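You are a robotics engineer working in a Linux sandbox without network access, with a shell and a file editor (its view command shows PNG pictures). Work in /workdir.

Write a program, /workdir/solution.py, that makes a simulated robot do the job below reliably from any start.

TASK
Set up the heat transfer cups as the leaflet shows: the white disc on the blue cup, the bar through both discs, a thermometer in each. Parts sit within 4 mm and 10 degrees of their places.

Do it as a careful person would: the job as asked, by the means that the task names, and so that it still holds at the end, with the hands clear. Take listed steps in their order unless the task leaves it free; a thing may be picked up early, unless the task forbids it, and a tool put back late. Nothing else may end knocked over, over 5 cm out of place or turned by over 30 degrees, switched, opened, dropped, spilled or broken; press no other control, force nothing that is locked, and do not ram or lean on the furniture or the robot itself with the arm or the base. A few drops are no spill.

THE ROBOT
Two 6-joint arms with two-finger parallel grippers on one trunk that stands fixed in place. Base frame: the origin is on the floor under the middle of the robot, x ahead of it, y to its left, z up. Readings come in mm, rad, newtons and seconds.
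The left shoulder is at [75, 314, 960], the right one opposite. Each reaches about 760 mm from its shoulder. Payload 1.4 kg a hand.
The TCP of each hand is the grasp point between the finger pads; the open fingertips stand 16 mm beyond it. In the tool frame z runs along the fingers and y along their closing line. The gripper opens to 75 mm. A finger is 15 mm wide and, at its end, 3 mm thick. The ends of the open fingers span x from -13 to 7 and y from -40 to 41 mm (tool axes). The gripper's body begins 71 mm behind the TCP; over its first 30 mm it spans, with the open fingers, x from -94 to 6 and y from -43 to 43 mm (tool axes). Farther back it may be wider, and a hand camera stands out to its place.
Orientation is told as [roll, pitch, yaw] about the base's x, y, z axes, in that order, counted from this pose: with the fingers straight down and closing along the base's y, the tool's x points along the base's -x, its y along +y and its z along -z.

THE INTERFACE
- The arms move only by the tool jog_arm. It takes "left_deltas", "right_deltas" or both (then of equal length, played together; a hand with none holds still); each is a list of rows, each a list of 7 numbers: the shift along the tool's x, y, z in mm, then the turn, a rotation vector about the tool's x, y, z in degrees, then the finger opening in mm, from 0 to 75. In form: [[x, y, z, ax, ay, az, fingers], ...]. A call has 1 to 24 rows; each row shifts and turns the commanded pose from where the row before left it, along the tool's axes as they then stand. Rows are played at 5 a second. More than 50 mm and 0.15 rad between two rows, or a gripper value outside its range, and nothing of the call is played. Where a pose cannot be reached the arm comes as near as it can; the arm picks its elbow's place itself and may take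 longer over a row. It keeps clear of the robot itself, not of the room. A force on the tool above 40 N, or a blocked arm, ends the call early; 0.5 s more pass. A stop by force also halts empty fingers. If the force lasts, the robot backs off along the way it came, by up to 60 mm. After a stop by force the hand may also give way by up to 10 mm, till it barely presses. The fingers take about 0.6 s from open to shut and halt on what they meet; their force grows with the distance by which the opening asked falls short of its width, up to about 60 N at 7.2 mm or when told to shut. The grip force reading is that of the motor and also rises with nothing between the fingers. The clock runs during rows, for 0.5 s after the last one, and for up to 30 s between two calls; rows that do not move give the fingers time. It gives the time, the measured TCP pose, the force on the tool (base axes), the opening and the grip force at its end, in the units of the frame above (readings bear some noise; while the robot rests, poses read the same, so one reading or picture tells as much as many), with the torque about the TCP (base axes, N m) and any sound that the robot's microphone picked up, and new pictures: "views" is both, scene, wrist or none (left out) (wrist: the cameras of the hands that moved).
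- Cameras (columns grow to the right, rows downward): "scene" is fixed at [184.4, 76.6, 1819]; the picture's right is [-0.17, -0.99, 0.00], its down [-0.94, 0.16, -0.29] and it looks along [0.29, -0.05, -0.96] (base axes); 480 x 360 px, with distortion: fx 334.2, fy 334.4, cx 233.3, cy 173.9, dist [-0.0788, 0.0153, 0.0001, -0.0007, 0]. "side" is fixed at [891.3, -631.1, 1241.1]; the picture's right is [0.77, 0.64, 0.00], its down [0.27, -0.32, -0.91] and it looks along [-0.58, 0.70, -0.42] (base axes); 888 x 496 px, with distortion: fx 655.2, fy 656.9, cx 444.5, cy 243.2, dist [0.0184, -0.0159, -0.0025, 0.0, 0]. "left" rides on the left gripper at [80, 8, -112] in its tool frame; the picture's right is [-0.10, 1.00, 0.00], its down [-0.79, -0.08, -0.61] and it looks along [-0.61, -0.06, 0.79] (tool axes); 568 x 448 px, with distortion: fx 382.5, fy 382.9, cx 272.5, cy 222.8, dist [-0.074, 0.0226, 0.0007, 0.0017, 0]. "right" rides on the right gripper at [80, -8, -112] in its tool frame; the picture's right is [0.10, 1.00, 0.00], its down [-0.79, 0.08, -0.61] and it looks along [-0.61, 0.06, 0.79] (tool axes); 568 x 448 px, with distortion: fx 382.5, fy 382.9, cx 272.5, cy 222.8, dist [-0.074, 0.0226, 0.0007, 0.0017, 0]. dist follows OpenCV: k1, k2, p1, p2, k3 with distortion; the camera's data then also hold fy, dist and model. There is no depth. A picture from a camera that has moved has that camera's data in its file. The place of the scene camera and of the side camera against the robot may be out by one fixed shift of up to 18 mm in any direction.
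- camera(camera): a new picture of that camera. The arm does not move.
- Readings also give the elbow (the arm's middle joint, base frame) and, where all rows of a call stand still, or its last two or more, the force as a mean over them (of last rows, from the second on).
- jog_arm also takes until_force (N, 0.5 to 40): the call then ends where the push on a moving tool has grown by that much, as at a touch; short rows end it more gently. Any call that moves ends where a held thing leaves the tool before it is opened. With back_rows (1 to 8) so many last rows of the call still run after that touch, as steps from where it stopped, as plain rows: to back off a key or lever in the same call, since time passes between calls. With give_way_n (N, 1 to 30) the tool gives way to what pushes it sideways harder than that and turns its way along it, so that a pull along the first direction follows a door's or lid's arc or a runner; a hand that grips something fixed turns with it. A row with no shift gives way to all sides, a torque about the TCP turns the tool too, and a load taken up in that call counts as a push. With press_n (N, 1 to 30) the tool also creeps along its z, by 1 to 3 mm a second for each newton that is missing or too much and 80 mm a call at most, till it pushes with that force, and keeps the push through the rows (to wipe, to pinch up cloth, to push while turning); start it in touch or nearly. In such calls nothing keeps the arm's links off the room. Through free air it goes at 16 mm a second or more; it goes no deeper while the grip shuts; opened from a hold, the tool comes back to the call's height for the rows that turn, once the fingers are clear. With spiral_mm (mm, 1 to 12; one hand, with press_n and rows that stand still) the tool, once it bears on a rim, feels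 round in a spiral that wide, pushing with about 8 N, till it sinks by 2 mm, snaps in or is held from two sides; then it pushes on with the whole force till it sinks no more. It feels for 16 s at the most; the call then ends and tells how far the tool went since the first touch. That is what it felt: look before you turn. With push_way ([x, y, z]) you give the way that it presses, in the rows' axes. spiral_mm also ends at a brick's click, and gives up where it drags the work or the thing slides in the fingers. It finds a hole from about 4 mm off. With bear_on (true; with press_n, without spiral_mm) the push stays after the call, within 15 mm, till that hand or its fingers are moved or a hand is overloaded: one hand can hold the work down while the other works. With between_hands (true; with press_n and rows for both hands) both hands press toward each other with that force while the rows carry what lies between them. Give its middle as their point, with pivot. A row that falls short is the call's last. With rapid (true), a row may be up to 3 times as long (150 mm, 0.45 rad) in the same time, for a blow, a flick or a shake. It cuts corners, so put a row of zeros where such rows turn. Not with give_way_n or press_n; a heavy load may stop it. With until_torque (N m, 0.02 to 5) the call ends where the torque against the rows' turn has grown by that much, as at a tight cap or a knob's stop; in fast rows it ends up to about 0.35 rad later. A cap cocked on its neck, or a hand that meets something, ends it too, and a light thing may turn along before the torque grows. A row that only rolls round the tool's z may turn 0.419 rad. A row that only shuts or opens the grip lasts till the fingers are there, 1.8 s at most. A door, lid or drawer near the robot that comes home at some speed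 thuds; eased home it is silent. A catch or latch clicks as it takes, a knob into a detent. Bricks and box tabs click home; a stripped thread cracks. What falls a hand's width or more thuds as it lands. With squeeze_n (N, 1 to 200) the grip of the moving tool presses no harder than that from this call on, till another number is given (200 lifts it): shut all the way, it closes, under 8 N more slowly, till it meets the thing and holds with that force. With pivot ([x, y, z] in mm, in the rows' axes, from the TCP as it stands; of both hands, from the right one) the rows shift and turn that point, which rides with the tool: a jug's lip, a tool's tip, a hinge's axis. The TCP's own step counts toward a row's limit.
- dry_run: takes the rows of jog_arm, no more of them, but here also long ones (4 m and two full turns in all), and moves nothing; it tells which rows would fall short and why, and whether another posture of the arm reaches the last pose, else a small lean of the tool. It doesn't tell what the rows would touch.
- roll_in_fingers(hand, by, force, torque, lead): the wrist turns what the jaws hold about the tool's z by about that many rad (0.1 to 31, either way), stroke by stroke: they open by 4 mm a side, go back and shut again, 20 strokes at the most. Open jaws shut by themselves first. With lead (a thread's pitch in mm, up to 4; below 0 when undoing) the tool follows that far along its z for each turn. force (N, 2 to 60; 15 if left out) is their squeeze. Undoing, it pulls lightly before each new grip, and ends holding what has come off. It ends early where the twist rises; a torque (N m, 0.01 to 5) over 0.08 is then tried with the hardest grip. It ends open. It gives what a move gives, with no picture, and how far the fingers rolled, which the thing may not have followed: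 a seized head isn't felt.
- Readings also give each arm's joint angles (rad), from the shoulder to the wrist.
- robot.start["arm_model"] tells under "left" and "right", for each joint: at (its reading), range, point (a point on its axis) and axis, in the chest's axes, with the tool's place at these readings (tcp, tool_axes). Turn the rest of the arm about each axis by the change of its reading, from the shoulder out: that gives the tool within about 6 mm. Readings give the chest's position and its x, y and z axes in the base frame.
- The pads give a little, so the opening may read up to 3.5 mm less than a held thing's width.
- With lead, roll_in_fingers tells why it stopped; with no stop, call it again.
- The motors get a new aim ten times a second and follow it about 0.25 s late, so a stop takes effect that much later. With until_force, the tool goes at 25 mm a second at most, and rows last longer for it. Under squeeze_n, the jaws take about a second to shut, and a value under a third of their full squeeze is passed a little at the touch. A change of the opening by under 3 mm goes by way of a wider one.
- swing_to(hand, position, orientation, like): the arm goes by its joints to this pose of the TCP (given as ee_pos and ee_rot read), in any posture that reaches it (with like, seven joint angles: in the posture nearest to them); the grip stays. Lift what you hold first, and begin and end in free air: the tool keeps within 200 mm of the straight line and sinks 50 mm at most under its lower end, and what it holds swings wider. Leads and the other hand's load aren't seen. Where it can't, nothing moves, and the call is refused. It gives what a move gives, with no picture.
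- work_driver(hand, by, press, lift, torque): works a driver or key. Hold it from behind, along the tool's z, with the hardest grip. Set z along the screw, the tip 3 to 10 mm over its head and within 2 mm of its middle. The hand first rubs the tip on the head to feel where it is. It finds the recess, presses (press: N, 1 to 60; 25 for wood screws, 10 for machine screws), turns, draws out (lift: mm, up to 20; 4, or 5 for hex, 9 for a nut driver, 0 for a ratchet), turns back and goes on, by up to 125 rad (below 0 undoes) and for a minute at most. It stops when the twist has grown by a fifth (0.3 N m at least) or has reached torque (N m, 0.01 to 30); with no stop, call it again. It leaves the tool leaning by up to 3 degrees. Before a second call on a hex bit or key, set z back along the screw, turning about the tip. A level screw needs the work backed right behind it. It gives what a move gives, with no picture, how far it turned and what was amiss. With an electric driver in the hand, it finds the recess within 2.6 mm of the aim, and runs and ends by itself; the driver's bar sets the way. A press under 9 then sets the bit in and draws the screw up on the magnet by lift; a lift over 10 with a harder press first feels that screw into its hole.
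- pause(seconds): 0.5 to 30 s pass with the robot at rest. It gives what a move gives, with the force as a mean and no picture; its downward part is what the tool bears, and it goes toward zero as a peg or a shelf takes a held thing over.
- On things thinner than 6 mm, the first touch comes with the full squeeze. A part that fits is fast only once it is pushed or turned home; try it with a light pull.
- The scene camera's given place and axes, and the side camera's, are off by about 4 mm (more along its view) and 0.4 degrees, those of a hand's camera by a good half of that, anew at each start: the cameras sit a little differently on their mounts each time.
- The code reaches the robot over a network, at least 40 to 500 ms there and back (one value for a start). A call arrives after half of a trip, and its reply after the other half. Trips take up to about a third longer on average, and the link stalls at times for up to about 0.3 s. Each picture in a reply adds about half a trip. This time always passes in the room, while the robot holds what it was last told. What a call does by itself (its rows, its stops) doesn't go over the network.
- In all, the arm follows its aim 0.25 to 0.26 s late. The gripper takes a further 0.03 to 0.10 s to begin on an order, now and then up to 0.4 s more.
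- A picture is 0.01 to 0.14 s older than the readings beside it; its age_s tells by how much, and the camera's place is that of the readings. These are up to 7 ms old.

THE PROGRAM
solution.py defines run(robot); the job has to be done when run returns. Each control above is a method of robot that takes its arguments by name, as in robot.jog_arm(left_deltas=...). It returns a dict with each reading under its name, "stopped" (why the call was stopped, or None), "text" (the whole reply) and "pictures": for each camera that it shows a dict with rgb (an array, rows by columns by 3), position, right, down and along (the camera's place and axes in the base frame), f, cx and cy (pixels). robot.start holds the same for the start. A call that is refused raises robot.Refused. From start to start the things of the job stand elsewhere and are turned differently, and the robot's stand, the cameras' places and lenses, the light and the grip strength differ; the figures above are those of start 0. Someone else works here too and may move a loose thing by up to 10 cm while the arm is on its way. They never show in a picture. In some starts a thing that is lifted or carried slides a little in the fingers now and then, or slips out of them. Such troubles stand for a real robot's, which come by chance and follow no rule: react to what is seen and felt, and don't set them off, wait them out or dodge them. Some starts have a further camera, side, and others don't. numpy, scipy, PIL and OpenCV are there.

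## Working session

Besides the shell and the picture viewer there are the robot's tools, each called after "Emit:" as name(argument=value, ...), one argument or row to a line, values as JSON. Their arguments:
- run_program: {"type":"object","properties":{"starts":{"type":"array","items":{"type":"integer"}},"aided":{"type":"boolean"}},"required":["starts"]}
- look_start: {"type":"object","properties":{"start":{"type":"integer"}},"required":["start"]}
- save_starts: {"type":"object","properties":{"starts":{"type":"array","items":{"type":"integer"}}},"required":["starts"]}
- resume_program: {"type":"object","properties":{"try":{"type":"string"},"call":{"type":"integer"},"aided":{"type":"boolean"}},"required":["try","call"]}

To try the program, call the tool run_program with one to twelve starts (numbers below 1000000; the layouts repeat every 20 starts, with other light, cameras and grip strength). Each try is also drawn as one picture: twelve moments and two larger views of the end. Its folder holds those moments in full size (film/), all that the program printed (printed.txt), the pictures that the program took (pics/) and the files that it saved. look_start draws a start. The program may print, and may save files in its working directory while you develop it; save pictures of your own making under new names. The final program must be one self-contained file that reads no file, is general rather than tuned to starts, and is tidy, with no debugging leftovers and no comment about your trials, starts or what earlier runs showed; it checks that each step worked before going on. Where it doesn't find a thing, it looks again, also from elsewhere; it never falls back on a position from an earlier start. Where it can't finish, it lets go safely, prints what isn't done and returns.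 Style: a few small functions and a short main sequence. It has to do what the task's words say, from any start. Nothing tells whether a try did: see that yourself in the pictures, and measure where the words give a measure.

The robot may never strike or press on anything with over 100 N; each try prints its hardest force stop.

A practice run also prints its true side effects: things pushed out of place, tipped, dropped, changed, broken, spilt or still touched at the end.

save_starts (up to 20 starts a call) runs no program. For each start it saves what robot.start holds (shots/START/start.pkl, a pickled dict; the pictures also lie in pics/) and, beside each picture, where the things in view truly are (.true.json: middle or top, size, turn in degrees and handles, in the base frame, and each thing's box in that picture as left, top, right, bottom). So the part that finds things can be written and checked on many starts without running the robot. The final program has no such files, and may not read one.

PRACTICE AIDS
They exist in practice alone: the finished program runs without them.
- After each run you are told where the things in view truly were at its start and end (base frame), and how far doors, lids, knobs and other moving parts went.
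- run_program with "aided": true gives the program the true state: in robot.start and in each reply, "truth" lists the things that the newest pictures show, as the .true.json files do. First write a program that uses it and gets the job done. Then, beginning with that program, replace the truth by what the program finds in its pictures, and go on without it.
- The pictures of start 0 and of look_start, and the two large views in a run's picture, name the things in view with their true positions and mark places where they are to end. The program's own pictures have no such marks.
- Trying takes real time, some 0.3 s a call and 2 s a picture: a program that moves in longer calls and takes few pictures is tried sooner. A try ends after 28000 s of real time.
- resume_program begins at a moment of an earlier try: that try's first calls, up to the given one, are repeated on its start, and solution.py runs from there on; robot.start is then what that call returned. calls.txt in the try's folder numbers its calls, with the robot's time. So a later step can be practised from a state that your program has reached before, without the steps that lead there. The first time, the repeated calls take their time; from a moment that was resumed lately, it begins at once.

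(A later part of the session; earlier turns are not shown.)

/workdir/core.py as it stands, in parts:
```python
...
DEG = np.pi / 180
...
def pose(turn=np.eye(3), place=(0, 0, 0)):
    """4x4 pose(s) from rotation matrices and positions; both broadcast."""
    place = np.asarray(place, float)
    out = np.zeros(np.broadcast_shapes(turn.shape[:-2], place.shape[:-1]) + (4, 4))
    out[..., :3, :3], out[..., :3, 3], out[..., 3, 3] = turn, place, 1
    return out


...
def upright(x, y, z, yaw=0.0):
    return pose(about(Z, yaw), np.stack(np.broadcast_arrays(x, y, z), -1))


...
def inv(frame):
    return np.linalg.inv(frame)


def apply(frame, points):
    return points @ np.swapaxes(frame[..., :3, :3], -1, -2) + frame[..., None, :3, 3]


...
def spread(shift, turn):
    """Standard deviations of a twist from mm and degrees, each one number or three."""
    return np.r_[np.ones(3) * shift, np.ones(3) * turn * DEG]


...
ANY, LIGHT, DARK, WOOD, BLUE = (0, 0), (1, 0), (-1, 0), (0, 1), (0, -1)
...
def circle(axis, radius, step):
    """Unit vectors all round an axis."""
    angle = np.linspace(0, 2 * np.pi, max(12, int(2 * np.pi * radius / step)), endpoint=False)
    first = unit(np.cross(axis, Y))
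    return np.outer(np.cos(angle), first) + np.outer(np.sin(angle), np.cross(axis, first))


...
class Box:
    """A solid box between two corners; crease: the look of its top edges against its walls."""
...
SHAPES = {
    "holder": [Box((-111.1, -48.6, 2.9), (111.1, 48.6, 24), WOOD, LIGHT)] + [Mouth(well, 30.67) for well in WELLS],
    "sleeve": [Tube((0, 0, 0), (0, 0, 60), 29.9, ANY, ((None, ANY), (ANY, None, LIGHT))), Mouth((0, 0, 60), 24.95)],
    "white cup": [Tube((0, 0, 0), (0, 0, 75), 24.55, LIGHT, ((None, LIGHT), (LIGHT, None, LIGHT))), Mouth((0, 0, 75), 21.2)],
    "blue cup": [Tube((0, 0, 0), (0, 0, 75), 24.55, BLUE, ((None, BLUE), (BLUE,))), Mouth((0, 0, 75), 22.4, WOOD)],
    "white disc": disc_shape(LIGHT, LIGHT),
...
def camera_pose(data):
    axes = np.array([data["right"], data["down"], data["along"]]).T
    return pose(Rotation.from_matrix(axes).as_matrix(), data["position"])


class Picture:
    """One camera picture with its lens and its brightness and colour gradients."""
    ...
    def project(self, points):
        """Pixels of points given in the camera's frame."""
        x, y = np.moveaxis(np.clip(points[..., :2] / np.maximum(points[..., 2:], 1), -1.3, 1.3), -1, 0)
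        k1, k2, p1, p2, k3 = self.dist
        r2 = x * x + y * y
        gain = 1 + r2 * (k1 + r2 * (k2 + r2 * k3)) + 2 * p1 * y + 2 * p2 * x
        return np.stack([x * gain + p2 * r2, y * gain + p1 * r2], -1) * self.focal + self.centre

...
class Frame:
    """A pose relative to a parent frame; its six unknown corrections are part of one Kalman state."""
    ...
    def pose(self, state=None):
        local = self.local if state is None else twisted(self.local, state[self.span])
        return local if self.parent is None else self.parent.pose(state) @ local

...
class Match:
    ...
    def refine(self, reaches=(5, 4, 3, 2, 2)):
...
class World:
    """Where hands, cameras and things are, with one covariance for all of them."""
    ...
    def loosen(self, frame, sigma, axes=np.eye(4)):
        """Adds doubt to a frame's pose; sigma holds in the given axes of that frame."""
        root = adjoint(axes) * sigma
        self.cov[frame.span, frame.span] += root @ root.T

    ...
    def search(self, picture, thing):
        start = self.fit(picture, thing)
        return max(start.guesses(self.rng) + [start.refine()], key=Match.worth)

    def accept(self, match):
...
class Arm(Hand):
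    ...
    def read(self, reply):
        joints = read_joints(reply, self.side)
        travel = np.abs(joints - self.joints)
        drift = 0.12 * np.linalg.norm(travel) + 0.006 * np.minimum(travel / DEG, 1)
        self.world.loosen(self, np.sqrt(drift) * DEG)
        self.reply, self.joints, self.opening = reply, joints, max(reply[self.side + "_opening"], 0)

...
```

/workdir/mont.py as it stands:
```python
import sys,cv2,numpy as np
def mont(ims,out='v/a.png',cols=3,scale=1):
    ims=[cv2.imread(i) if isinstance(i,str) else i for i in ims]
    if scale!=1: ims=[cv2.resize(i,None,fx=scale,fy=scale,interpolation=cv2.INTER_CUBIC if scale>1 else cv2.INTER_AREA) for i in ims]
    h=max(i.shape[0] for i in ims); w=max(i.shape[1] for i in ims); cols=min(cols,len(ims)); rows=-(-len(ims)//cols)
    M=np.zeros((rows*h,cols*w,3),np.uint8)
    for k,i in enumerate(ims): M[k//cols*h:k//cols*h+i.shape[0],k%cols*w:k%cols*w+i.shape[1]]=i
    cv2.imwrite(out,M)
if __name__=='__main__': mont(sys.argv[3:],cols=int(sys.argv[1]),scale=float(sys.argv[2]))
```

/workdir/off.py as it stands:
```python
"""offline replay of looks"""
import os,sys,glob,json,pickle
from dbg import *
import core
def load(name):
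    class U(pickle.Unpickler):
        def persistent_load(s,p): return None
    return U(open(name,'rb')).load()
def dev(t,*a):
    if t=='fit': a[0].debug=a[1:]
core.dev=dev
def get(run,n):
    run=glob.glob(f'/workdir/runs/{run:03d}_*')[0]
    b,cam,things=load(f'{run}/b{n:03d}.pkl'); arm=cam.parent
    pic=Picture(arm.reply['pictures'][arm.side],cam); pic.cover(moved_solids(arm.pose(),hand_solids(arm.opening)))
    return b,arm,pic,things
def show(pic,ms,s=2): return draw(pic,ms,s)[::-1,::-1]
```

View /workdir/start0/pics/000_side.png

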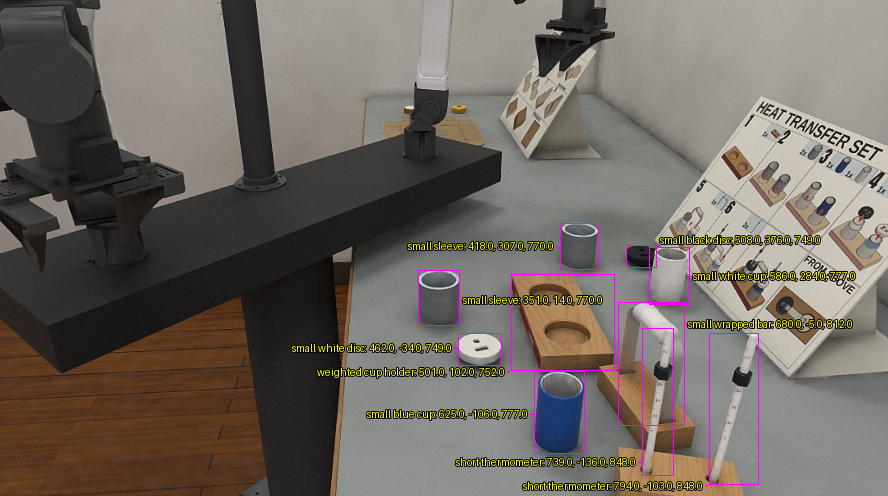

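```bash
cd /workdir && cat v/c_parts_old.py calib.py t9.py; ls runs/006_start58 | head -80; ls runs/010_start58/pics | head -20; cat runs/010_start58/printed.txt | tail -40
```

```text
DIM = dict(ho_x=110., ho_y=48., ho_0=0., well_x=55., well_r=30.6, sl_r=30., sl_ri=24.85, sl_h=60., cup_r=24.4, cup_ri=21.05, blue_ri=22.4, cup_h=75.,
           disc_r=28.65, disc_z0=8.3, disc_h=19., slot_x=9.3, slot_a=3.2, slot_b=8.85, hole_x=-9.6, hole_r=3.8, mouth_z=18.5,
           leg_x=46., leg_t=2.5, leg_w=8., leg_h=95., wrap_x=30., wrap_r=8.5, wrap_y=5., wrap_z=120.,
           th_r=3.6, col_0=151.5, col_1=162., col_r=7.3, th_h=200., st_x=47., st_a=4., st_b=10., bl_y=32., bl_r=5.)


def make(d):
    class D: pass
    D.__dict__
    d = type("D", (), d)

    def disc(look, crease):
        return [Tube((0, 0, d.disc_z0), (0, 0, d.disc_h), d.disc_r, look, ((None, look), (look, None, crease))),
                Tube((0, 0, 0), (0, 0, d.disc_z0), 20), Mouth((d.slot_x, 0, d.mouth_z), (d.slot_a, d.slot_b)),
                Mouth((d.hole_x, 0, d.mouth_z), d.hole_r)]
    return {
        "holder": [Box((-d.ho_x, -d.ho_y, d.ho_0), (d.ho_x, d.ho_y, 24), WOOD, LIGHT), Mouth((d.well_x, 0, 24), d.well_r), Mouth((-d.well_x, 0, 24), d.well_r)],
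        "sleeve": [Tube((0, 0, 0), (0, 0, d.sl_h), d.sl_r, DARK, ((None, ANY), (LIGHT, None, LIGHT))), Mouth((0, 0, d.sl_h), d.sl_ri)],
        "white cup": [Tube((0, 0, 0), (0, 0, d.cup_h), d.cup_r, LIGHT, ((None, LIGHT), (LIGHT, None, LIGHT))), Mouth((0, 0, d.cup_h), d.cup_ri)],
        "blue cup": [Tube((0, 0, 0), (0, 0, d.cup_h), d.cup_r, BLUE, ((None, BLUE), (BLUE,))), Mouth((0, 0, d.cup_h), d.blue_ri, WOOD)],
        "white disc": disc(LIGHT, LIGHT),
        "black disc": disc(DARK, None),
        "bar": [Box((s * d.leg_x - d.leg_t, -d.leg_w, 0), (s * d.leg_x + d.leg_t, d.leg_w, d.leg_h), ANY, top=False) for s in (1, -1)]
        + [Tube((-d.wrap_x, y, d.wrap_z), (d.wrap_x, y, d.wrap_z), d.wrap_r, ANY, ((ANY, ANY), (ANY, ANY))) for y in (d.wrap_y, -d.wrap_y)],
        "thermometer": [Tube((0, 0, 0), (0, 0, d.th_h), d.th_r, ANY, ((None, ANY), (ANY, ANY))),
                        Tube((0, 0, d.col_0), (0, 0, d.col_1), d.col_r, DARK, ((DARK, DARK), (DARK, DARK)))],
        "stand": [Box((-62, -28, 0), (62, 28, 30), WOOD, LIGHT)],
        "block": [Box((-28, -55, 0), (28, 55, 45), WOOD, LIGHT)],
    }


SHAPES = make(DIM)
from t1 import *
import core,sys
def calibrate(data,D,free,iters=6,lo=.3):
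  for it in range(iters):
    core.SHAPES.update(make(D)); core.SOLIDS.update({k:solids_of(p) for k,p in core.SHAPES.items()})
    keys=list(free); n=len(keys); H=np.eye(n)/4.; b=np.zeros(n); alts=[make({**D,k:D[k]+.01}) for k in keys]; stats={}
    for tag,h,w,hand,th,pic in data:
        if it==0:
            w.cov0=w.cov.copy(); pic.ms=[]
            k={'wdisc':'white disc','kdisc':'black disc','wcup':'white cup','bcup':'blue cup','th':'thermometer','bar':'stand'}.get(tag,tag)
            for t in sorted(th,key=lambda t:(t.kind!=k,t.kind not in('holder','stand','block'),np.linalg.norm(t.pose()[:3,3]-hand.pose()[:3,3]))):
                if np.linalg.norm(t.pose()[:3,3]-pic.camera.pose()[:3,3])>420: continue
                m=w.search(pic,t)
                if m.quality>lo and m.count>40 and m.surprise<25: w.accept(m); pic.ms.append(t)
            w.cov=w.cov0.copy(); pic.maps={}
        N=len(w.cov); A=np.zeros((N+n,N+n)); g=np.zeros(N+n); A[:N,:N]=np.linalg.inv(w.cov0); pic.last=[]
        for t in pic.ms:
            m=Match(w,pic,t,np.zeros(N)); eye=inv(m.relative)[:3,3]; step=4*np.linalg.norm(eye)/pic.focal[0]
            al=np.vstack([r for p in core.SHAPES[t.kind] for r in p.edges(eye,step)]); e=m.visible_edges()
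            px,nr=pic.outline(e,m.relative); ins=pic.inside(px); e,px,nr=e[ins],px[ins],nr[ins]
            if len(e)<10: continue
            idx=np.abs(e[:,None,:3]-al[None,:,:3]).sum(2).argmin(1)
            off,me=pic.trace(px,nr,e[:,9:],4 if it<3 else 2); m.debug=e,px,nr,off,me; pic.last.append(m)
            Js=np.zeros((len(e),n))
            for j,S in enumerate(alts):
                a2=np.vstack([r for p in S[t.kind] for r in p.edges(eye,step)])
                if len(a2)==len(al):
                    d=a2[idx,:3]-al[idx,:3]
                    if 0<np.abs(d).max()<.1: Js[:,j]=((pic.project(apply(m.relative,a2[idx,:3]))-px)*nr).sum(1)*100
            J=np.hstack([m.sensitivity(e,px,nr)@m.link,Js]); W=me/(1+(off/(2.5 if it<3 else 1))**2)**2/.64
            A+=J.T*W@J; g+=J.T@(W*off); stats.setdefault(t.kind,[]).append(np.mean(me/(1+(off/1.2)**4)))
        K=np.linalg.solve(A[:N,:N],np.c_[A[:N,N:],g[:N]]); H+=A[N:,N:]-A[N:,:N]@K[:,:-1]; b+=g[N:]-A[N:,:N]@K[:,-1]; pic.K=K
    ds=np.linalg.solve(H,b)
    for k,d in zip(keys,ds): D[k]+=d
    for tag,h,w,hand,th,pic in data:
        for f in w.frames: f.correct(pic.K[:,-1]-pic.K[:,:-1]@ds)
  print({k:(len(v),round(float(np.mean(v)),2)) for k,v in stats.items()})
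  print(', '.join(f'{k}={D[k]:.2f}({s:.2f})' for k,s in zip(keys,np.sqrt(np.diag(np.linalg.inv(H))))))
if __name__=='__main__':
    data=setup('006_start58',18); D=dict(DIM)
    calibrate(data,D,[k for k in D if k[:3] not in('st_','bl_') and k not in('leg_h','sl_h','cup_h','disc_h')],8)
    ims=[draw(d[5],d[5].last,3) for d in data if d[0] in('bar','th')]
    mont([ims[1][0:750,400:1250],ims[5][0:1000,450:1300],draw(data[0][5],data[0][5].last,5)[200:900,900:1700],draw(data[5][5],data[5][5].last,5)[100:850,900:1700]],cols=2,scale=.8)
    for tag,h,w,hand,th,pic in data:
        if tag=='holder': print(h[0],(hand.joints/DEG).round(0),(hand.offsets/DEG).round(1),(hand.pose()-forward(h,hand.joints))[:3,3].round(1),(rotvec(inv(forward(h,hand.joints))@hand.pose())/DEG).round(1))
from off import *
ims=[]
for n in (10,14,18,32):
    b,arm,pic,things=get(10,n); w=b.world
    m0=w.search(pic,b.holder); w.accept(m0); w.loosen(arm,np.full(6,1*DEG)); P0=inv(arm.camera.pose())@b.holder.pose()
    m=w.fit(pic,b.holder).refine((12,10,8,6,4,3,2,2)); print(n,m0.quality,m.quality,(inv(P0)@m.relative)[:3,3],rotvec(inv(P0)@m.relative)/DEG)
    ims.append(show(pic,[m],2)[300:])
mont(ims,cols=2,scale=.85)
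calls.txt
film
film.png
log.pkl
pics
printed.txt
solution.py
156_left.json
156_left.png
162_right.json
162_right.png
166_right.json
166_right.png
168_right.json
168_right.png
171_scene.json
171_scene.png
175_right.json
175_right.png
179_right.json
179_right.png
185_right.json
185_right.png
187_right.json
187_right.png
190_right.json
190_right.png
FAILED Trouble('the thermometer does not go in')
real 704 cpu 81
```

```bash
cd /workdir && cat runs/009_start58/log.txt | cut -c1-200 | grep -v lower | head -70; python mont.py 2 0.7 runs/010_start58/o010.jpg runs/010_start58/o014.jpg runs/010_start58/o031.jpg runs/010_start58/o032.jpg
```

```text
pic 1 c4 t16 scene 
  slot white disc 252 0.33/0.22
pic 2 c7 t31 left holder 0.76 n437 s0|white disc 0.90 n29 s0
  label [ 40.2 135.9 190.2] 41 [81. 28. 24.]
  slot white disc 294 1.00/0.64
pic 3 c14 t60 right holder 0.79 n448 s5|white disc 0.95 n124 s3
  label [  7.1 103.3 211.2] 41 [89. 32. 27.]
FOUND leaflet [779.3 -39.1] -106; holder [388.4  40.4] -109; stand [ 562.  -146.6] 99; block [ 547.1 -310.4] 67; blue cup [ 372.3 -151.1] -0; white disc [535.9  32.9] 178; black disc [555.  440.9] -0;
=== STEP 0 after call 14 t 60 real 29
  slot white disc 0 0.33/0.31
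pic 4 c20 t87 left sleeve 0.66 n184 s2
PLAN sleeve [547.5 193.1 740.1] yaw 0 left z [ 27.6   0.  -96.1] cost 0.0 direct
pic 5 c23 t96 left sleeve 0.67 n236 s5
  grip sleeve c29 opening 58.9 force 27.5 point [-3.3 -0.2  2.3] offsets [ 0.7  1.8 -3.7  1.9  0.2 -1.5]
pic 6 c31 t113 left sleeve 0.53 n265 s3
pic 7 c33 t121 left holder 0.71 n299 s8|sleeve 0.52 n277 s0
pic 8 c35 t126 left holder 0.68 n314 s1|sleeve 0.52 n276 s3
  hover c36 xyz [ 0.2 -0.3 15.5] rot [-0.1 -0.  -0. ] sd [5.8 4.1 6.4] /10 point [-4.4 -0.5  3.6]
pic 9 c46 t148 left holder 0.71 n311 s2|sleeve 0.71 n193 s9|white cup 0.92 n16 s2
PLACED sleeve xyz [-0.8  0.2  0. ] rot [ 0.3 -0.3  0.1] at [401.   89.  751.7]
=== STEP 1 after call 46 t 148 real 79
pic 10 c48 t156 left sleeve 0.66 n182 s11|white cup 0.86 n48 s4
PLAN sleeve [252.1 247.6 740.3] yaw 0 right z [  0.   53.  -84.8] cost 0.3 direct
pic 11 c55 t185 right sleeve 0.78 n250 s2
pic 12 c57 t189 right sleeve 0.81 n251 s21
  grip sleeve c63 opening 58.9 force 27.5 point [-3.7  0.9  2.3] offsets [ 0.3 -0.9  1.6 -2.6  0.4  0.5]
pic 13 c65 t206 right sleeve 0.61 n281 s2
pic 14 c68 t218 right holder 0.82 n214 s6|sleeve 0.66 n29 s7|sleeve 0.57 n278 s5
pic 15 c70 t223 right holder 0.71 n285 s13|sleeve 0.53 n37 s1 NO|sleeve 0.59 n276 s2
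  hover c72 xyz [-0.4 -0.1 15.6] rot [ 0.  -0.1  0.1] sd [6.6 9.7 7.7] /10 point [-5.6 -0.3  3.9]
pic 16 c82 t248 right holder 0.69 n266 s2|sleeve 0.90 n81 s3|sleeve 0.84 n200 s5
PLACED sleeve xyz [ 1.   2.7 -1.7] rot [ 0.7 -0.5  0.2] at [368.4 -11.4 750.1]
=== STEP 2 after call 82 t 248 real 141
pic 17 c88 t273 left sleeve 0.73 n38 s0|white cup 0.94 n163 s3
PLAN white cup [384.1 219.  740. ] yaw 0 left z [ 27.6   0.  -96.1] cost 0.0 direct
pic 18 c91 t281 left white cup 0.86 n196 s1
  grip white cup c94 opening 47.8 force 26.7 point [-4.1  0.6  9.5] offsets [ 0.7  1.3 -2.1  1.5 -0.  -1.4]
pic 19 c96 t294 left white cup 0.63 n209 s1
pic 20 c98 t301 left holder 0.66 n109 s4|sleeve 0.54 n106 s1|sleeve 0.79 n135 s28|white cup 0.73 n206 s11
pic 21 c100 t305 left holder 0.57 n146 s1|sleeve 0.51 n109 s2|sleeve 0.79 n142 s3|white cup 0.75 n208 s1
  hover c107 xyz [-0.3  0.1 59.2] rot [-0.1  0.1  0.1] sd [16.9 12.2 12.3] /10 point [-4.7 -0.4 11. ]
pic 22 c122 t349 left holder 0.61 n231 s1|sleeve 0.39 n116 s7 NO|sleeve 0.79 n135 s2|white cup 0.88 n128 s1
PLACED white cup xyz [-0.  -0.5  1.8] rot [ 0.3 -0.4 -0.1] at [400.9  90.3 756.4]
=== STEP 3 after call 122 t 349 real 206
pic 23 c127 t372 right blue cup 0.93 n148 s1|sleeve 0.83 n46 s1
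PLAN blue cup [ 367.9 -153.3  740. ] yaw -0 right z [ 27.6   0.  -96.1] cost 0.0 direct
pic 24 c130 t381 right blue cup 0.01 n175 s0 NO
Traceback (most recent call last):
  File "/workdir/devrun.py", line 63, in run
    fit_part(bench,*steps[i])
    ~~~~~~~~^^^^^^^^^^^^^^^^^
  File "/workdir/core.py", line 1340, in fit_part
    arm, target = pick_up(bench, part, seat)
                  ~~~~~~~^^^^^^^^^^^^^^^^^^^
  File "/workdir/core.py", line 1250, in pick_up
    raise Trouble("the %s is not where it was" % part.kind)
core.Trouble: the blue cup is not where it was
```

View /workdir/v/a.png

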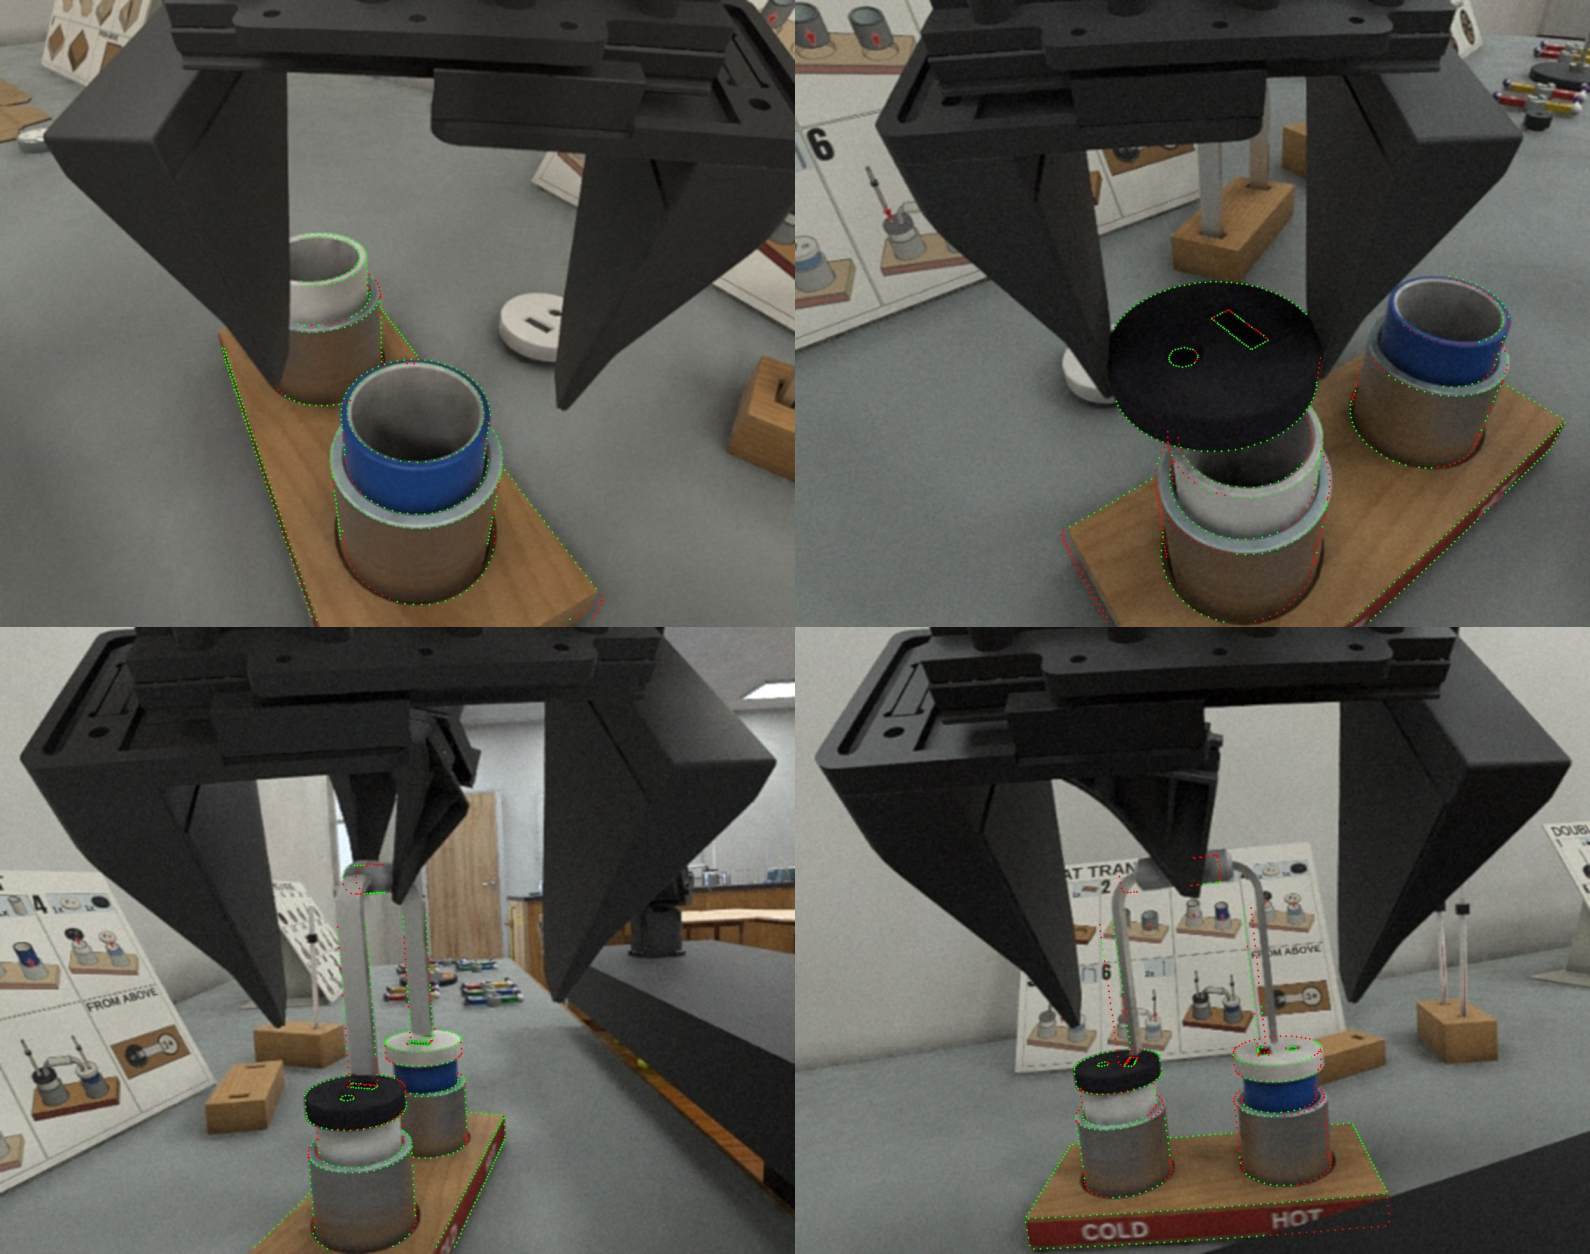

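```bash
cd /workdir && python - <<'E'
import json,glob,pickle
f=sorted(glob.glob('shots/0/pics/*.true.json'))
d=json.load(open(f[-1])); print(d.keys())
for t in d['things']: print(t)
L=pickle.load(open('runs/006_start58/log.pkl','rb')); print(type(L),len(L)); print(type(L[0]),[type(x) for x in L[0]] if isinstance(L[0],(tuple,list)) else L[0].keys())
E
cat t1.py dat.py; cat runs/010_start58/pics/156_left.json; ls runs/009_start58/pics | wc -l; ls runs/009_start58 | head -50
```

```text
dict_keys(['time_s', 'things'])
{'name': 'weighted cup holder', 'centre': [501.0, 102.0, 752.0], 'size': [220.0, 96.0, 24.0], 'yaw': -46.0, 'tilt': 0, 'foot_top_z': [740.0, 764.0], 'box': [511, 274, 614, 370]}
{'name': 'small sleeve', 'centre': [351.0, 14.0, 770.0], 'size': [60.0, 60.0, 60.0], 'yaw': -15.0, 'tilt': 0, 'foot_top_z': [740.0, 800.0], 'box': [418, 270, 459, 325]}
{'name': 'small white cup', 'centre': [586.0, 284.0, 777.0], 'size': [49.0, 49.0, 75.0], 'yaw': 159.0, 'tilt': 0, 'foot_top_z': [740.0, 815.0], 'box': [649, 247, 689, 304]}
{'name': 'small black disc', 'centre': [508.0, 376.0, 749.0], 'size': [58.0, 58.0, 19.0], 'yaw': -45.0, 'tilt': 0, 'foot_top_z': [740.0, 759.0], 'box': [626, 245, 656, 267]}
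{'name': 'small sleeve', 'centre': [418.0, 307.0, 770.0], 'size': [60.0, 60.0, 60.0], 'yaw': -140.0, 'tilt': 0, 'foot_top_z': [740.0, 800.0], 'box': [560, 223, 598, 269]}
{'name': 'small blue cup', 'centre': [625.0, -106.0, 777.0], 'size': [49.0, 49.0, 75.0], 'yaw': -58.0, 'tilt': 0, 'foot_top_z': [740.0, 815.0], 'box': [534, 371, 584, 453]}
{'name': 'small white disc', 'centre': [462.0, -34.0, 749.0], 'size': [58.0, 58.0, 19.0], 'yaw': -31.0, 'tilt': 0, 'foot_top_z': [740.0, 759.0], 'box': [458, 333, 501, 365]}
{'name': 'small wrapped bar', 'centre': [680.0, -5.0, 812.0], 'size': [97.0, 27.0, 129.0], 'yaw': -37.0, 'tilt': 0, 'foot_top_z': [748.0, 877.0], 'box': [618, 302, 684, 425]}
{'name': 'short thermometer', 'centre': [739.0, -136.0, 848.0], 'size': [13.0, 15.0, 200.0], 'yaw': -61.0, 'tilt': 2, 'foot_top_z': [748.0, 948.0], 'box': [642, 328, 673, 475]}
{'name': 'short thermometer', 'centre': [794.0, -103.0, 848.0], 'size': [13.0, 15.0, 200.0], 'yaw': -61.0, 'tilt': 2, 'foot_top_z': [748.0, 948.0], 'box': [709, 333, 758, 484]}
<class 'list'> 66
<class 'tuple'> [<class 'str'>, <class 'dict'>, <class 'NoneType'>]
from dbg import *
import dat,tr
def setup(run,layout):
    out=[]
    for tag,h,p,rd in dat.pics(run):
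        if h not in SIDES or tag in('hand','op'): continue
        w=World(); hand=Hand(w,h,np.array([1.5,1.5,1.5,2.5,2.5,2.5])*DEG); hand.joints=read_joints(rd,h)
        cam=Frame(w,hand,inv(pose(dat.rpy(rd[h+'_ee_rot']),rd[h+'_ee_pos']))@ortho(campose(p)),spread(1,.2))
        th=[Frame(w,None,true_pose(t),spread((.4,.4,.05),(.05,.05,.4)) if KIND[t['name']] not in('bar','thermometer') else spread(1,1.5),KIND[t['name']]) for t in tr.things(layout) if KIND.get(t['name']) in SHAPES]
        pic=Picture(p); pic.camera=cam; pic.cover(moved_solids(inv(cam.local),hand_solids(75)))
        out.append((tag,h,w,hand,th,pic))
    return out
if __name__=='__main__':
  ims=[]
  for tag,h,w,hand,th,pic in setup('006_start58',18):
    k={'wdisc':'white disc','kdisc':'black disc','wcup':'white cup','bcup':'blue cup','th':'thermometer'}.get(tag,tag)
    t0=time.time(); T0=hand.pose()
    t=min([t for t in th if t.kind==k],key=lambda t:np.linalg.norm(t.pose()[:3,3]-T0[:3,3]))
    m=w.search(pic,t); w.accept(m); T1=hand.pose()
    print(tag,h[0],f'q{m.quality:.2f} n{m.count} s{m.surprise:.1f} {time.time()-t0:.1f}s',(hand.joints/DEG).round(0),(hand.offsets/DEG).round(1),(T1-T0)[:3,3].round(1))
    if tag!='holder' or len(ims)==7: ims.append(draw(pic,[m],1,True))
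  mont(ims[:15:1],cols=5,scale=.68)
from ex import *
from mont import mont
def pics(run):
    L=pickle.load(open(f'runs/{run}/log.pkl','rb')); out=[];last=None
    for t,r,c in L[1:]:
        if 'time' in r: last=r
        for k,p in r['pictures'].items(): out.append((t,k,p,last))
    return out
{"position": [288.7, 161.4, 959.7], "right": [0.6116, 0.7908, 0.025], "down": [0.4482, -0.3723, 0.8127], "along": [0.652, -0.4858, -0.5822], "f": 382.5, "cx": 272.5, "cy": 222.8, "fy": 382.9, "dist": [-0.074, 0.0226, 0.0007, 0.0017, 0], "model": "radial", "age_s": 0.111}56
calls.txt
fail.pkl
film
film.png
log.txt
o001.jpg
o002.jpg
o003.jpg
o004.jpg
o005.jpg
o006.jpg
o007.jpg
o008.jpg
o009.jpg
o010.jpg
o011.jpg
o012.jpg
o013.jpg
o014.jpg
o015.jpg
o016.jpg
o017.jpg
o018.jpg
o019.jpg
o020.jpg
o021.jpg
o022.jpg
o023.jpg
o024.jpg
pics
printed.txt
solution.py
step0.pkl
step1.pkl
step2.pkl
step3.pkl
```

```bash
cd /workdir && ls runs/009_start58/pics | grep png | tr '\n' ' '; ls runs/010_start58/pics | grep png | tr '\n' ' '; python - <<'E'
import cv2,glob
from mont import mont
f=sorted(glob.glob('runs/009_start58/pics/*.png'))
a=cv2.imread(f[2])[::-1,::-1]; print(f[:8])
ims=[cv2.imread(x)[::-1,::-1] for x in f if 'scene' not in x][:6]
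mont(ims,cols=3,scale=1)
E
```

```text
000_left.png 000_right.png 000_scene.png 000_side.png 006_scene.png 011_left.png 022_right.png 031_left.png 036_left.png 046_left.png 049_left.png 051_left.png 065_left.png 068_left.png 077_right.png 079_right.png 089_right.png 093_right.png 095_right.png 109_right.png 117_left.png 120_left.png 126_left.png 128_left.png 131_left.png 155_left.png 161_right.png 164_right.png 156_left.png 162_right.png 166_right.png 168_right.png 171_scene.png 175_right.png 179_right.png 185_right.png 187_right.png 190_right.png 211_right.png 218_left.png 221_left.png 227_left.png 230_left.png 233_left.png 242_left.png 245_right.png 262_left.png 269_left.png 278_right.png 280_right.png 285_right.png 289_right.png 291_right.png 300_right.png 302_right.png 307_right.png 313_right.png 315_right.png 317_right.png 321_left.png 325_left.png 339_right.png 340_right.png 342_left.png 372_right.png 379_right.png 382_right.png 384_right.png 394_right.png 397_right.png 400_right.png 403_left.png 406_left.png 424_right.png 426_left.png 435_right.png 439_left.png 448_right.png 450_left.png 465_right.png 468_left.png 479_right.png 483_left.png 501_right.png 504_left.png 523_right.png 526_left.png ['runs/009_start58/pics/000_left.png', 'runs/009_start58/pics/000_right.png', 'runs/009_start58/pics/000_scene.png', 'runs/009_start58/pics/000_side.png', 'runs/009_start58/pics/006_scene.png', 'runs/009_start58/pics/011_left.png', 'runs/009_start58/pics/022_right.png', 'runs/009_start58/pics/031_left.png']
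```

View /workdir/v/a.png

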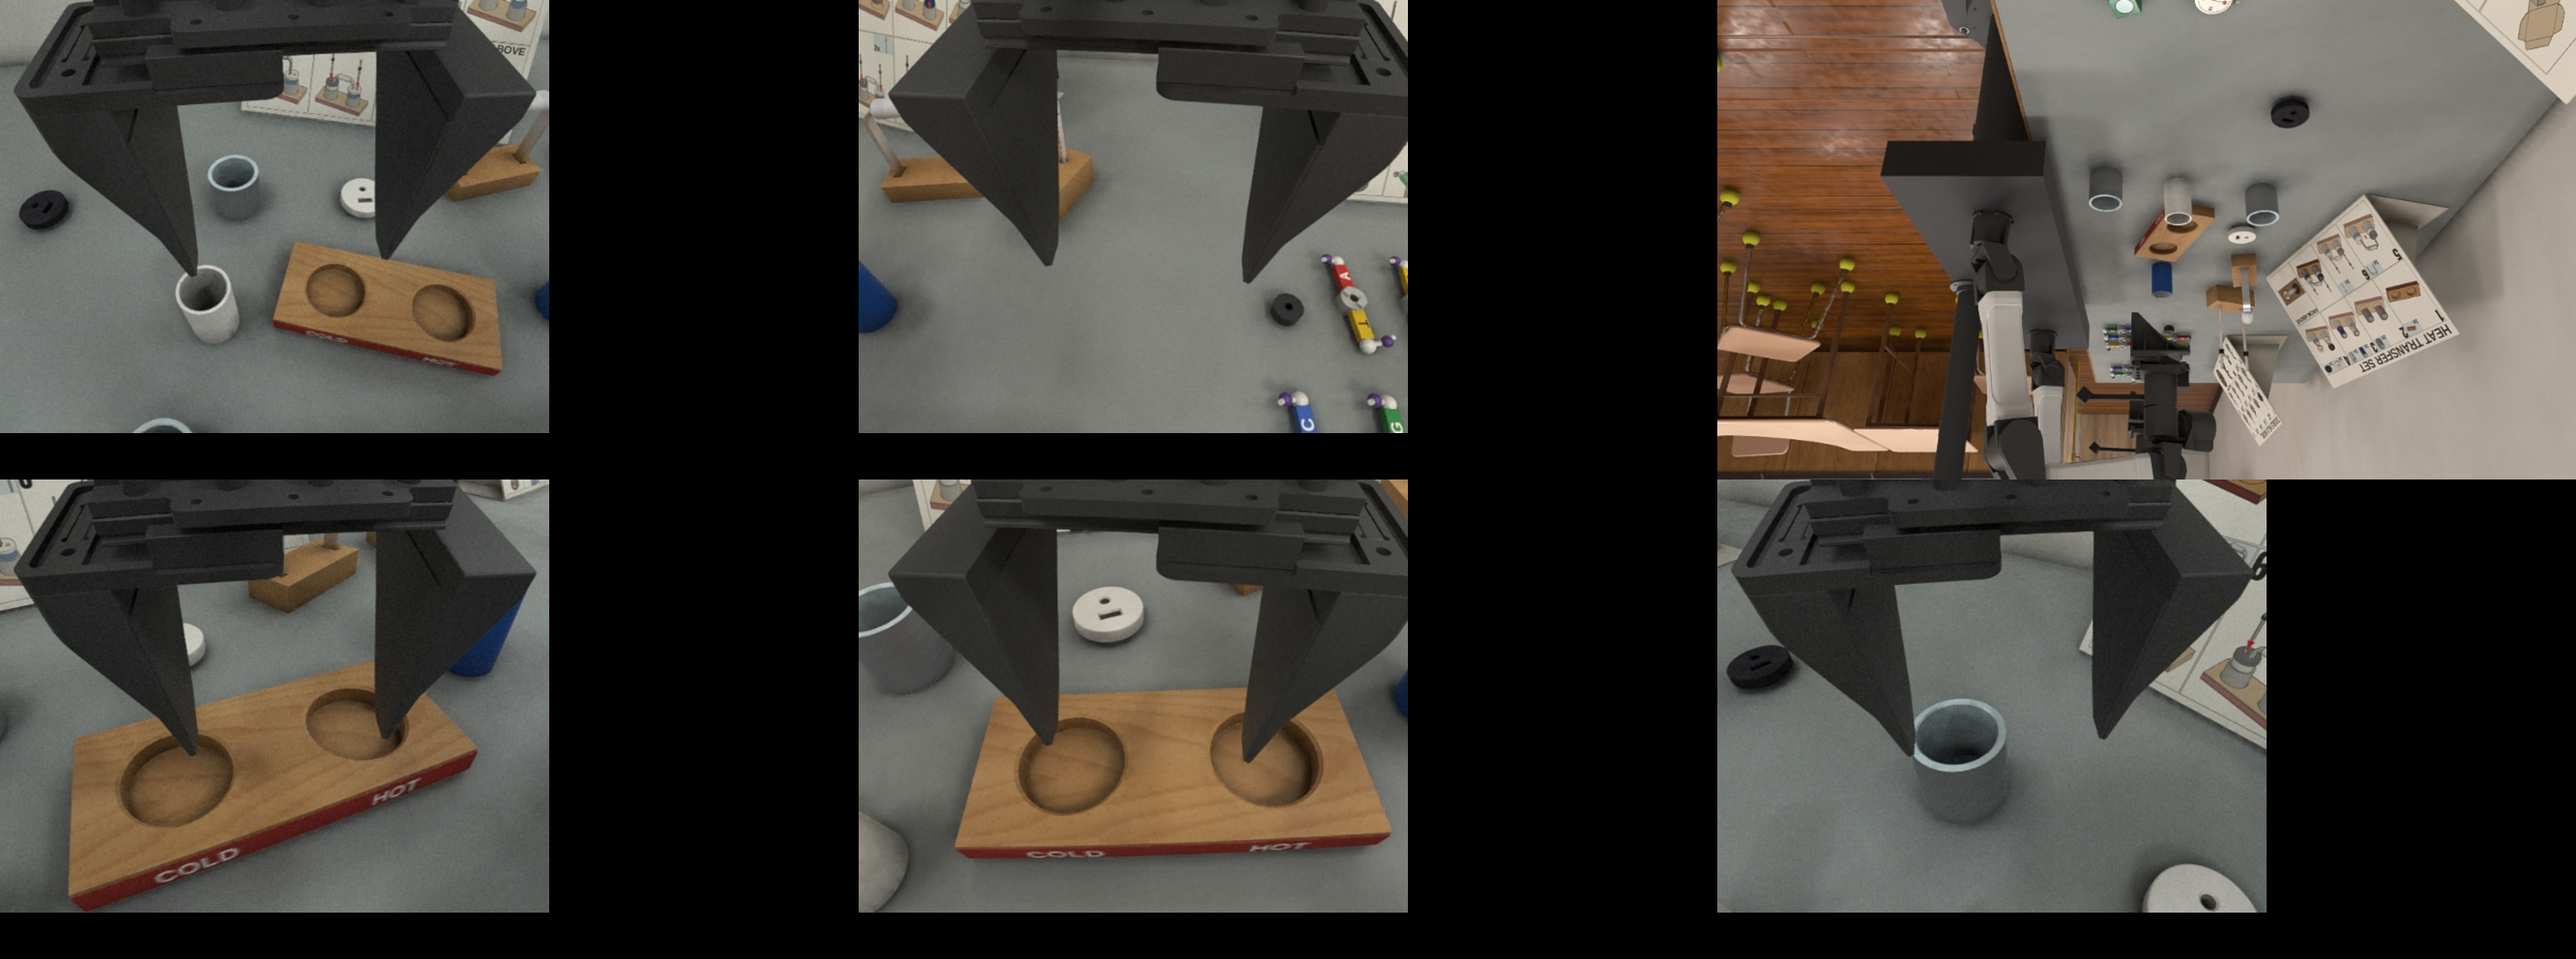

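```bash
cd /workdir && cat > t10.py <<'E'
from dbg import *
import core,json
def pic_of(run,name):
    d=json.load(open(f'runs/{run}/pics/{name}.json')); d['rgb']=cv2.imread(f'runs/{run}/pics/{name}.png')[...,::-1]
    w=World(); cam=Frame(w,None,camera_pose(d),spread(30,4)); return w,Picture(d,cam)
def ortho_img(pic,T,xs,ys,z):
    g=np.stack(np.broadcast_arrays(xs[None,:],ys[:,None],z),-1)
    px=pic.project(apply(inv(pic.camera.pose())@T,g)).astype(np.float32)
    return cv2.remap(pic.rgb,px,None,cv2.INTER_CUBIC)[...,::-1].clip(0,255).astype(np.uint8)
if __name__=='__main__':
  core.SHAPES['holder']=[Box((-110,-48,0),(110,48,24),WOOD,LIGHT)]
  ims=[]
  for name in ('011_left','022_right'):
    w,pic=pic_of('009_start58',name); h=Frame(w,None,upright(388.4,40.4,740,-109*DEG),spread(.1,.1),'holder')
    m=w.search(pic,h); w.accept(m); print(m.quality,m.count)
    xs=np.arange(-120,120,1/6); ys=np.arange(56,-56,-1/6)
    im=ortho_img(pic,h.pose(),xs,ys,24.); im=cv2.convertScaleAbs(im,alpha=1.6)
    P=lambda x,y:(int((x+120)*6),int((56-y)*6))
    for x in (-110,110):
        for y in np.arange(-48,49,6): cv2.circle(im,P(x,y),1,(0,255,0),-1)
    for y in (-48,48):
        for x in np.arange(-110,111,5): cv2.circle(im,P(x,y),1,(0,255,0),-1)
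    for x in (-55,55):
        for r,c in ((31,(0,255,0)),(33,(255,0,0))):
            for a in np.arange(0,6.28,.15): cv2.circle(im,P(x+r*np.cos(a),r*np.sin(a)),1,c,-1)
    ims.append(im)
  mont(ims,cols=1)
E
python t10.py
```

```text
0.5877047891291691 301
0.5590443511827737 270
```

View /workdir/v/a.png

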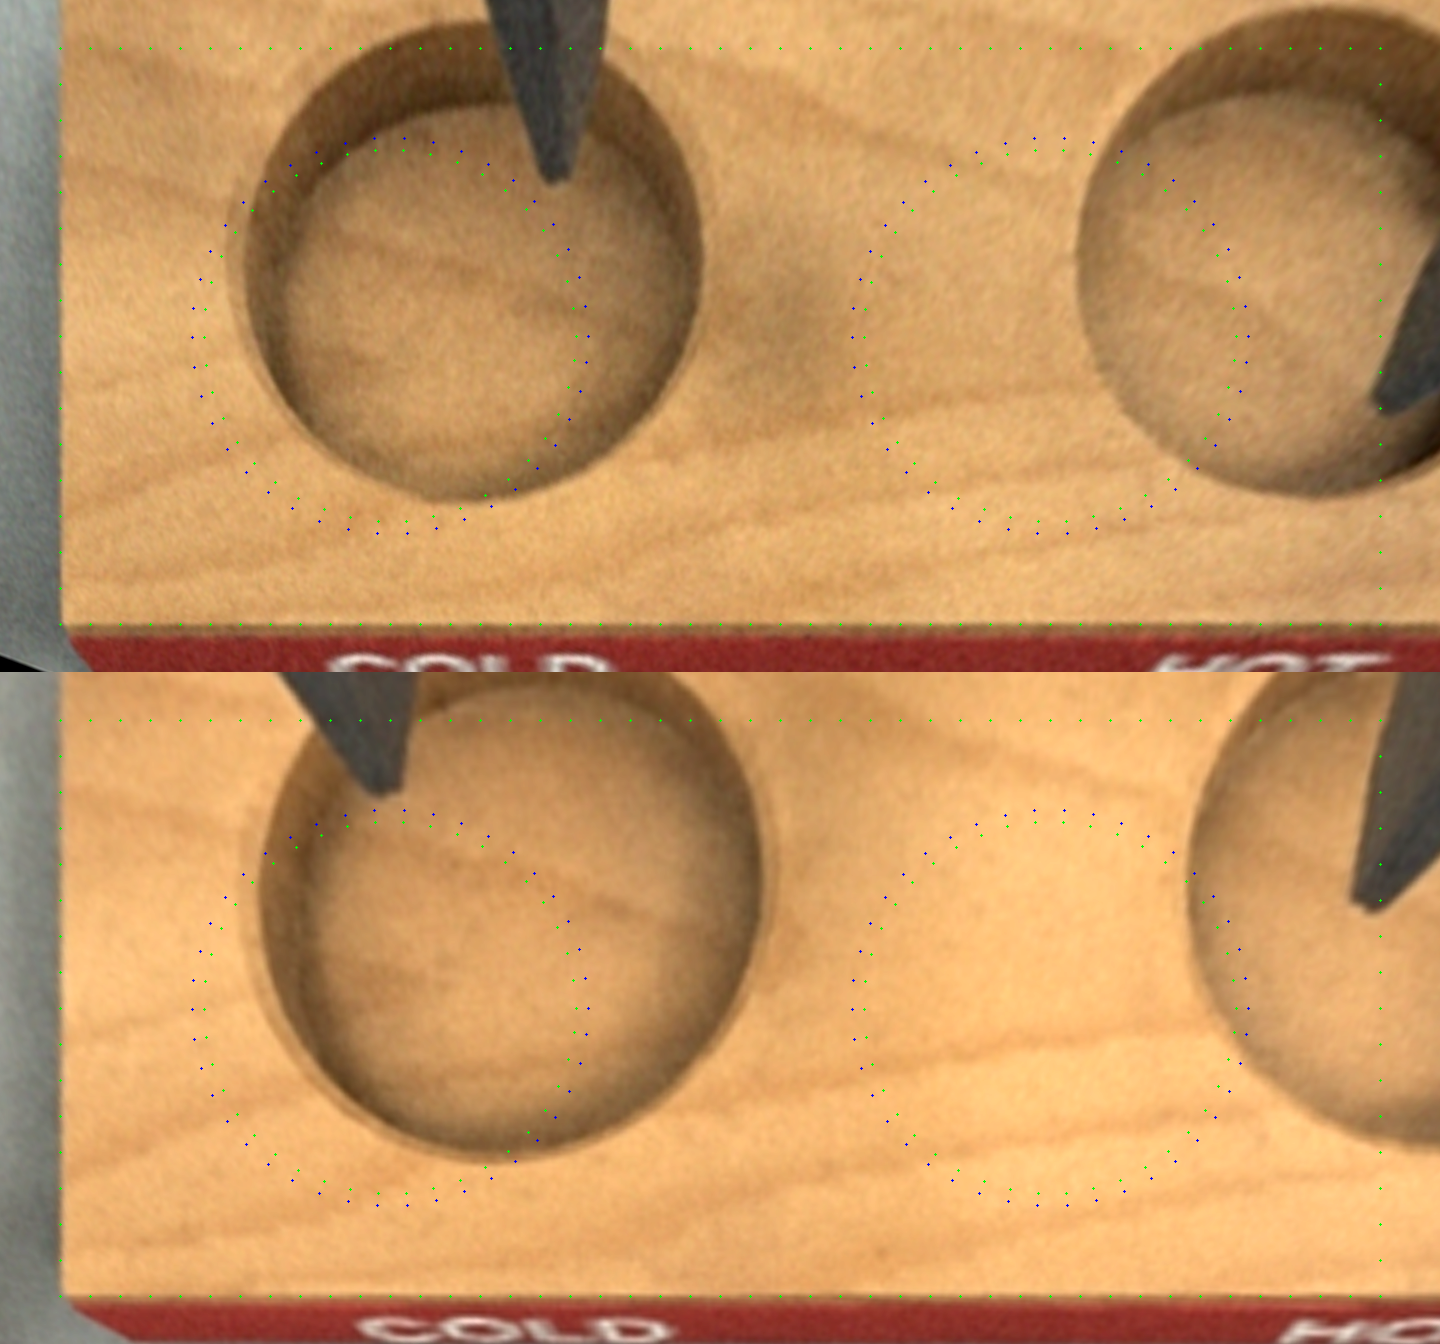

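```bash
cd /workdir && python - <<'E'
import re
s=open('t10.py').read()
s=s.replace("""  core.SHAPES['holder']=[Box((-110,-48,0),(110,48,24),WOOD,LIGHT)]
""","  full=core.SHAPES['holder']\n")
s=s.replace("""    m=w.search(pic,h); w.accept(m); print(m.quality,m.count)
""","""    core.SHAPES['holder']=full; w.cov[:6,:6]=np.diag(spread(10,2)**2); m=w.search(pic,h); w.accept(m); print(m.quality,m.count)
    core.SHAPES['holder']=[Box((-110,-48,0),(110,48,24),WOOD,LIGHT)]; w.loosen(pic.camera,spread(10,2)); m=w.fit(pic,h).refine((3,3,2,2,2)); w.accept(m); print(m.quality,m.count)
""")
open('t10.py','w').write(s)
E
python t10.py
```

```text
0.6886271937575701 511
0.625029005559793 357
0.707262358474965 520
0.7608121675242017 366
```

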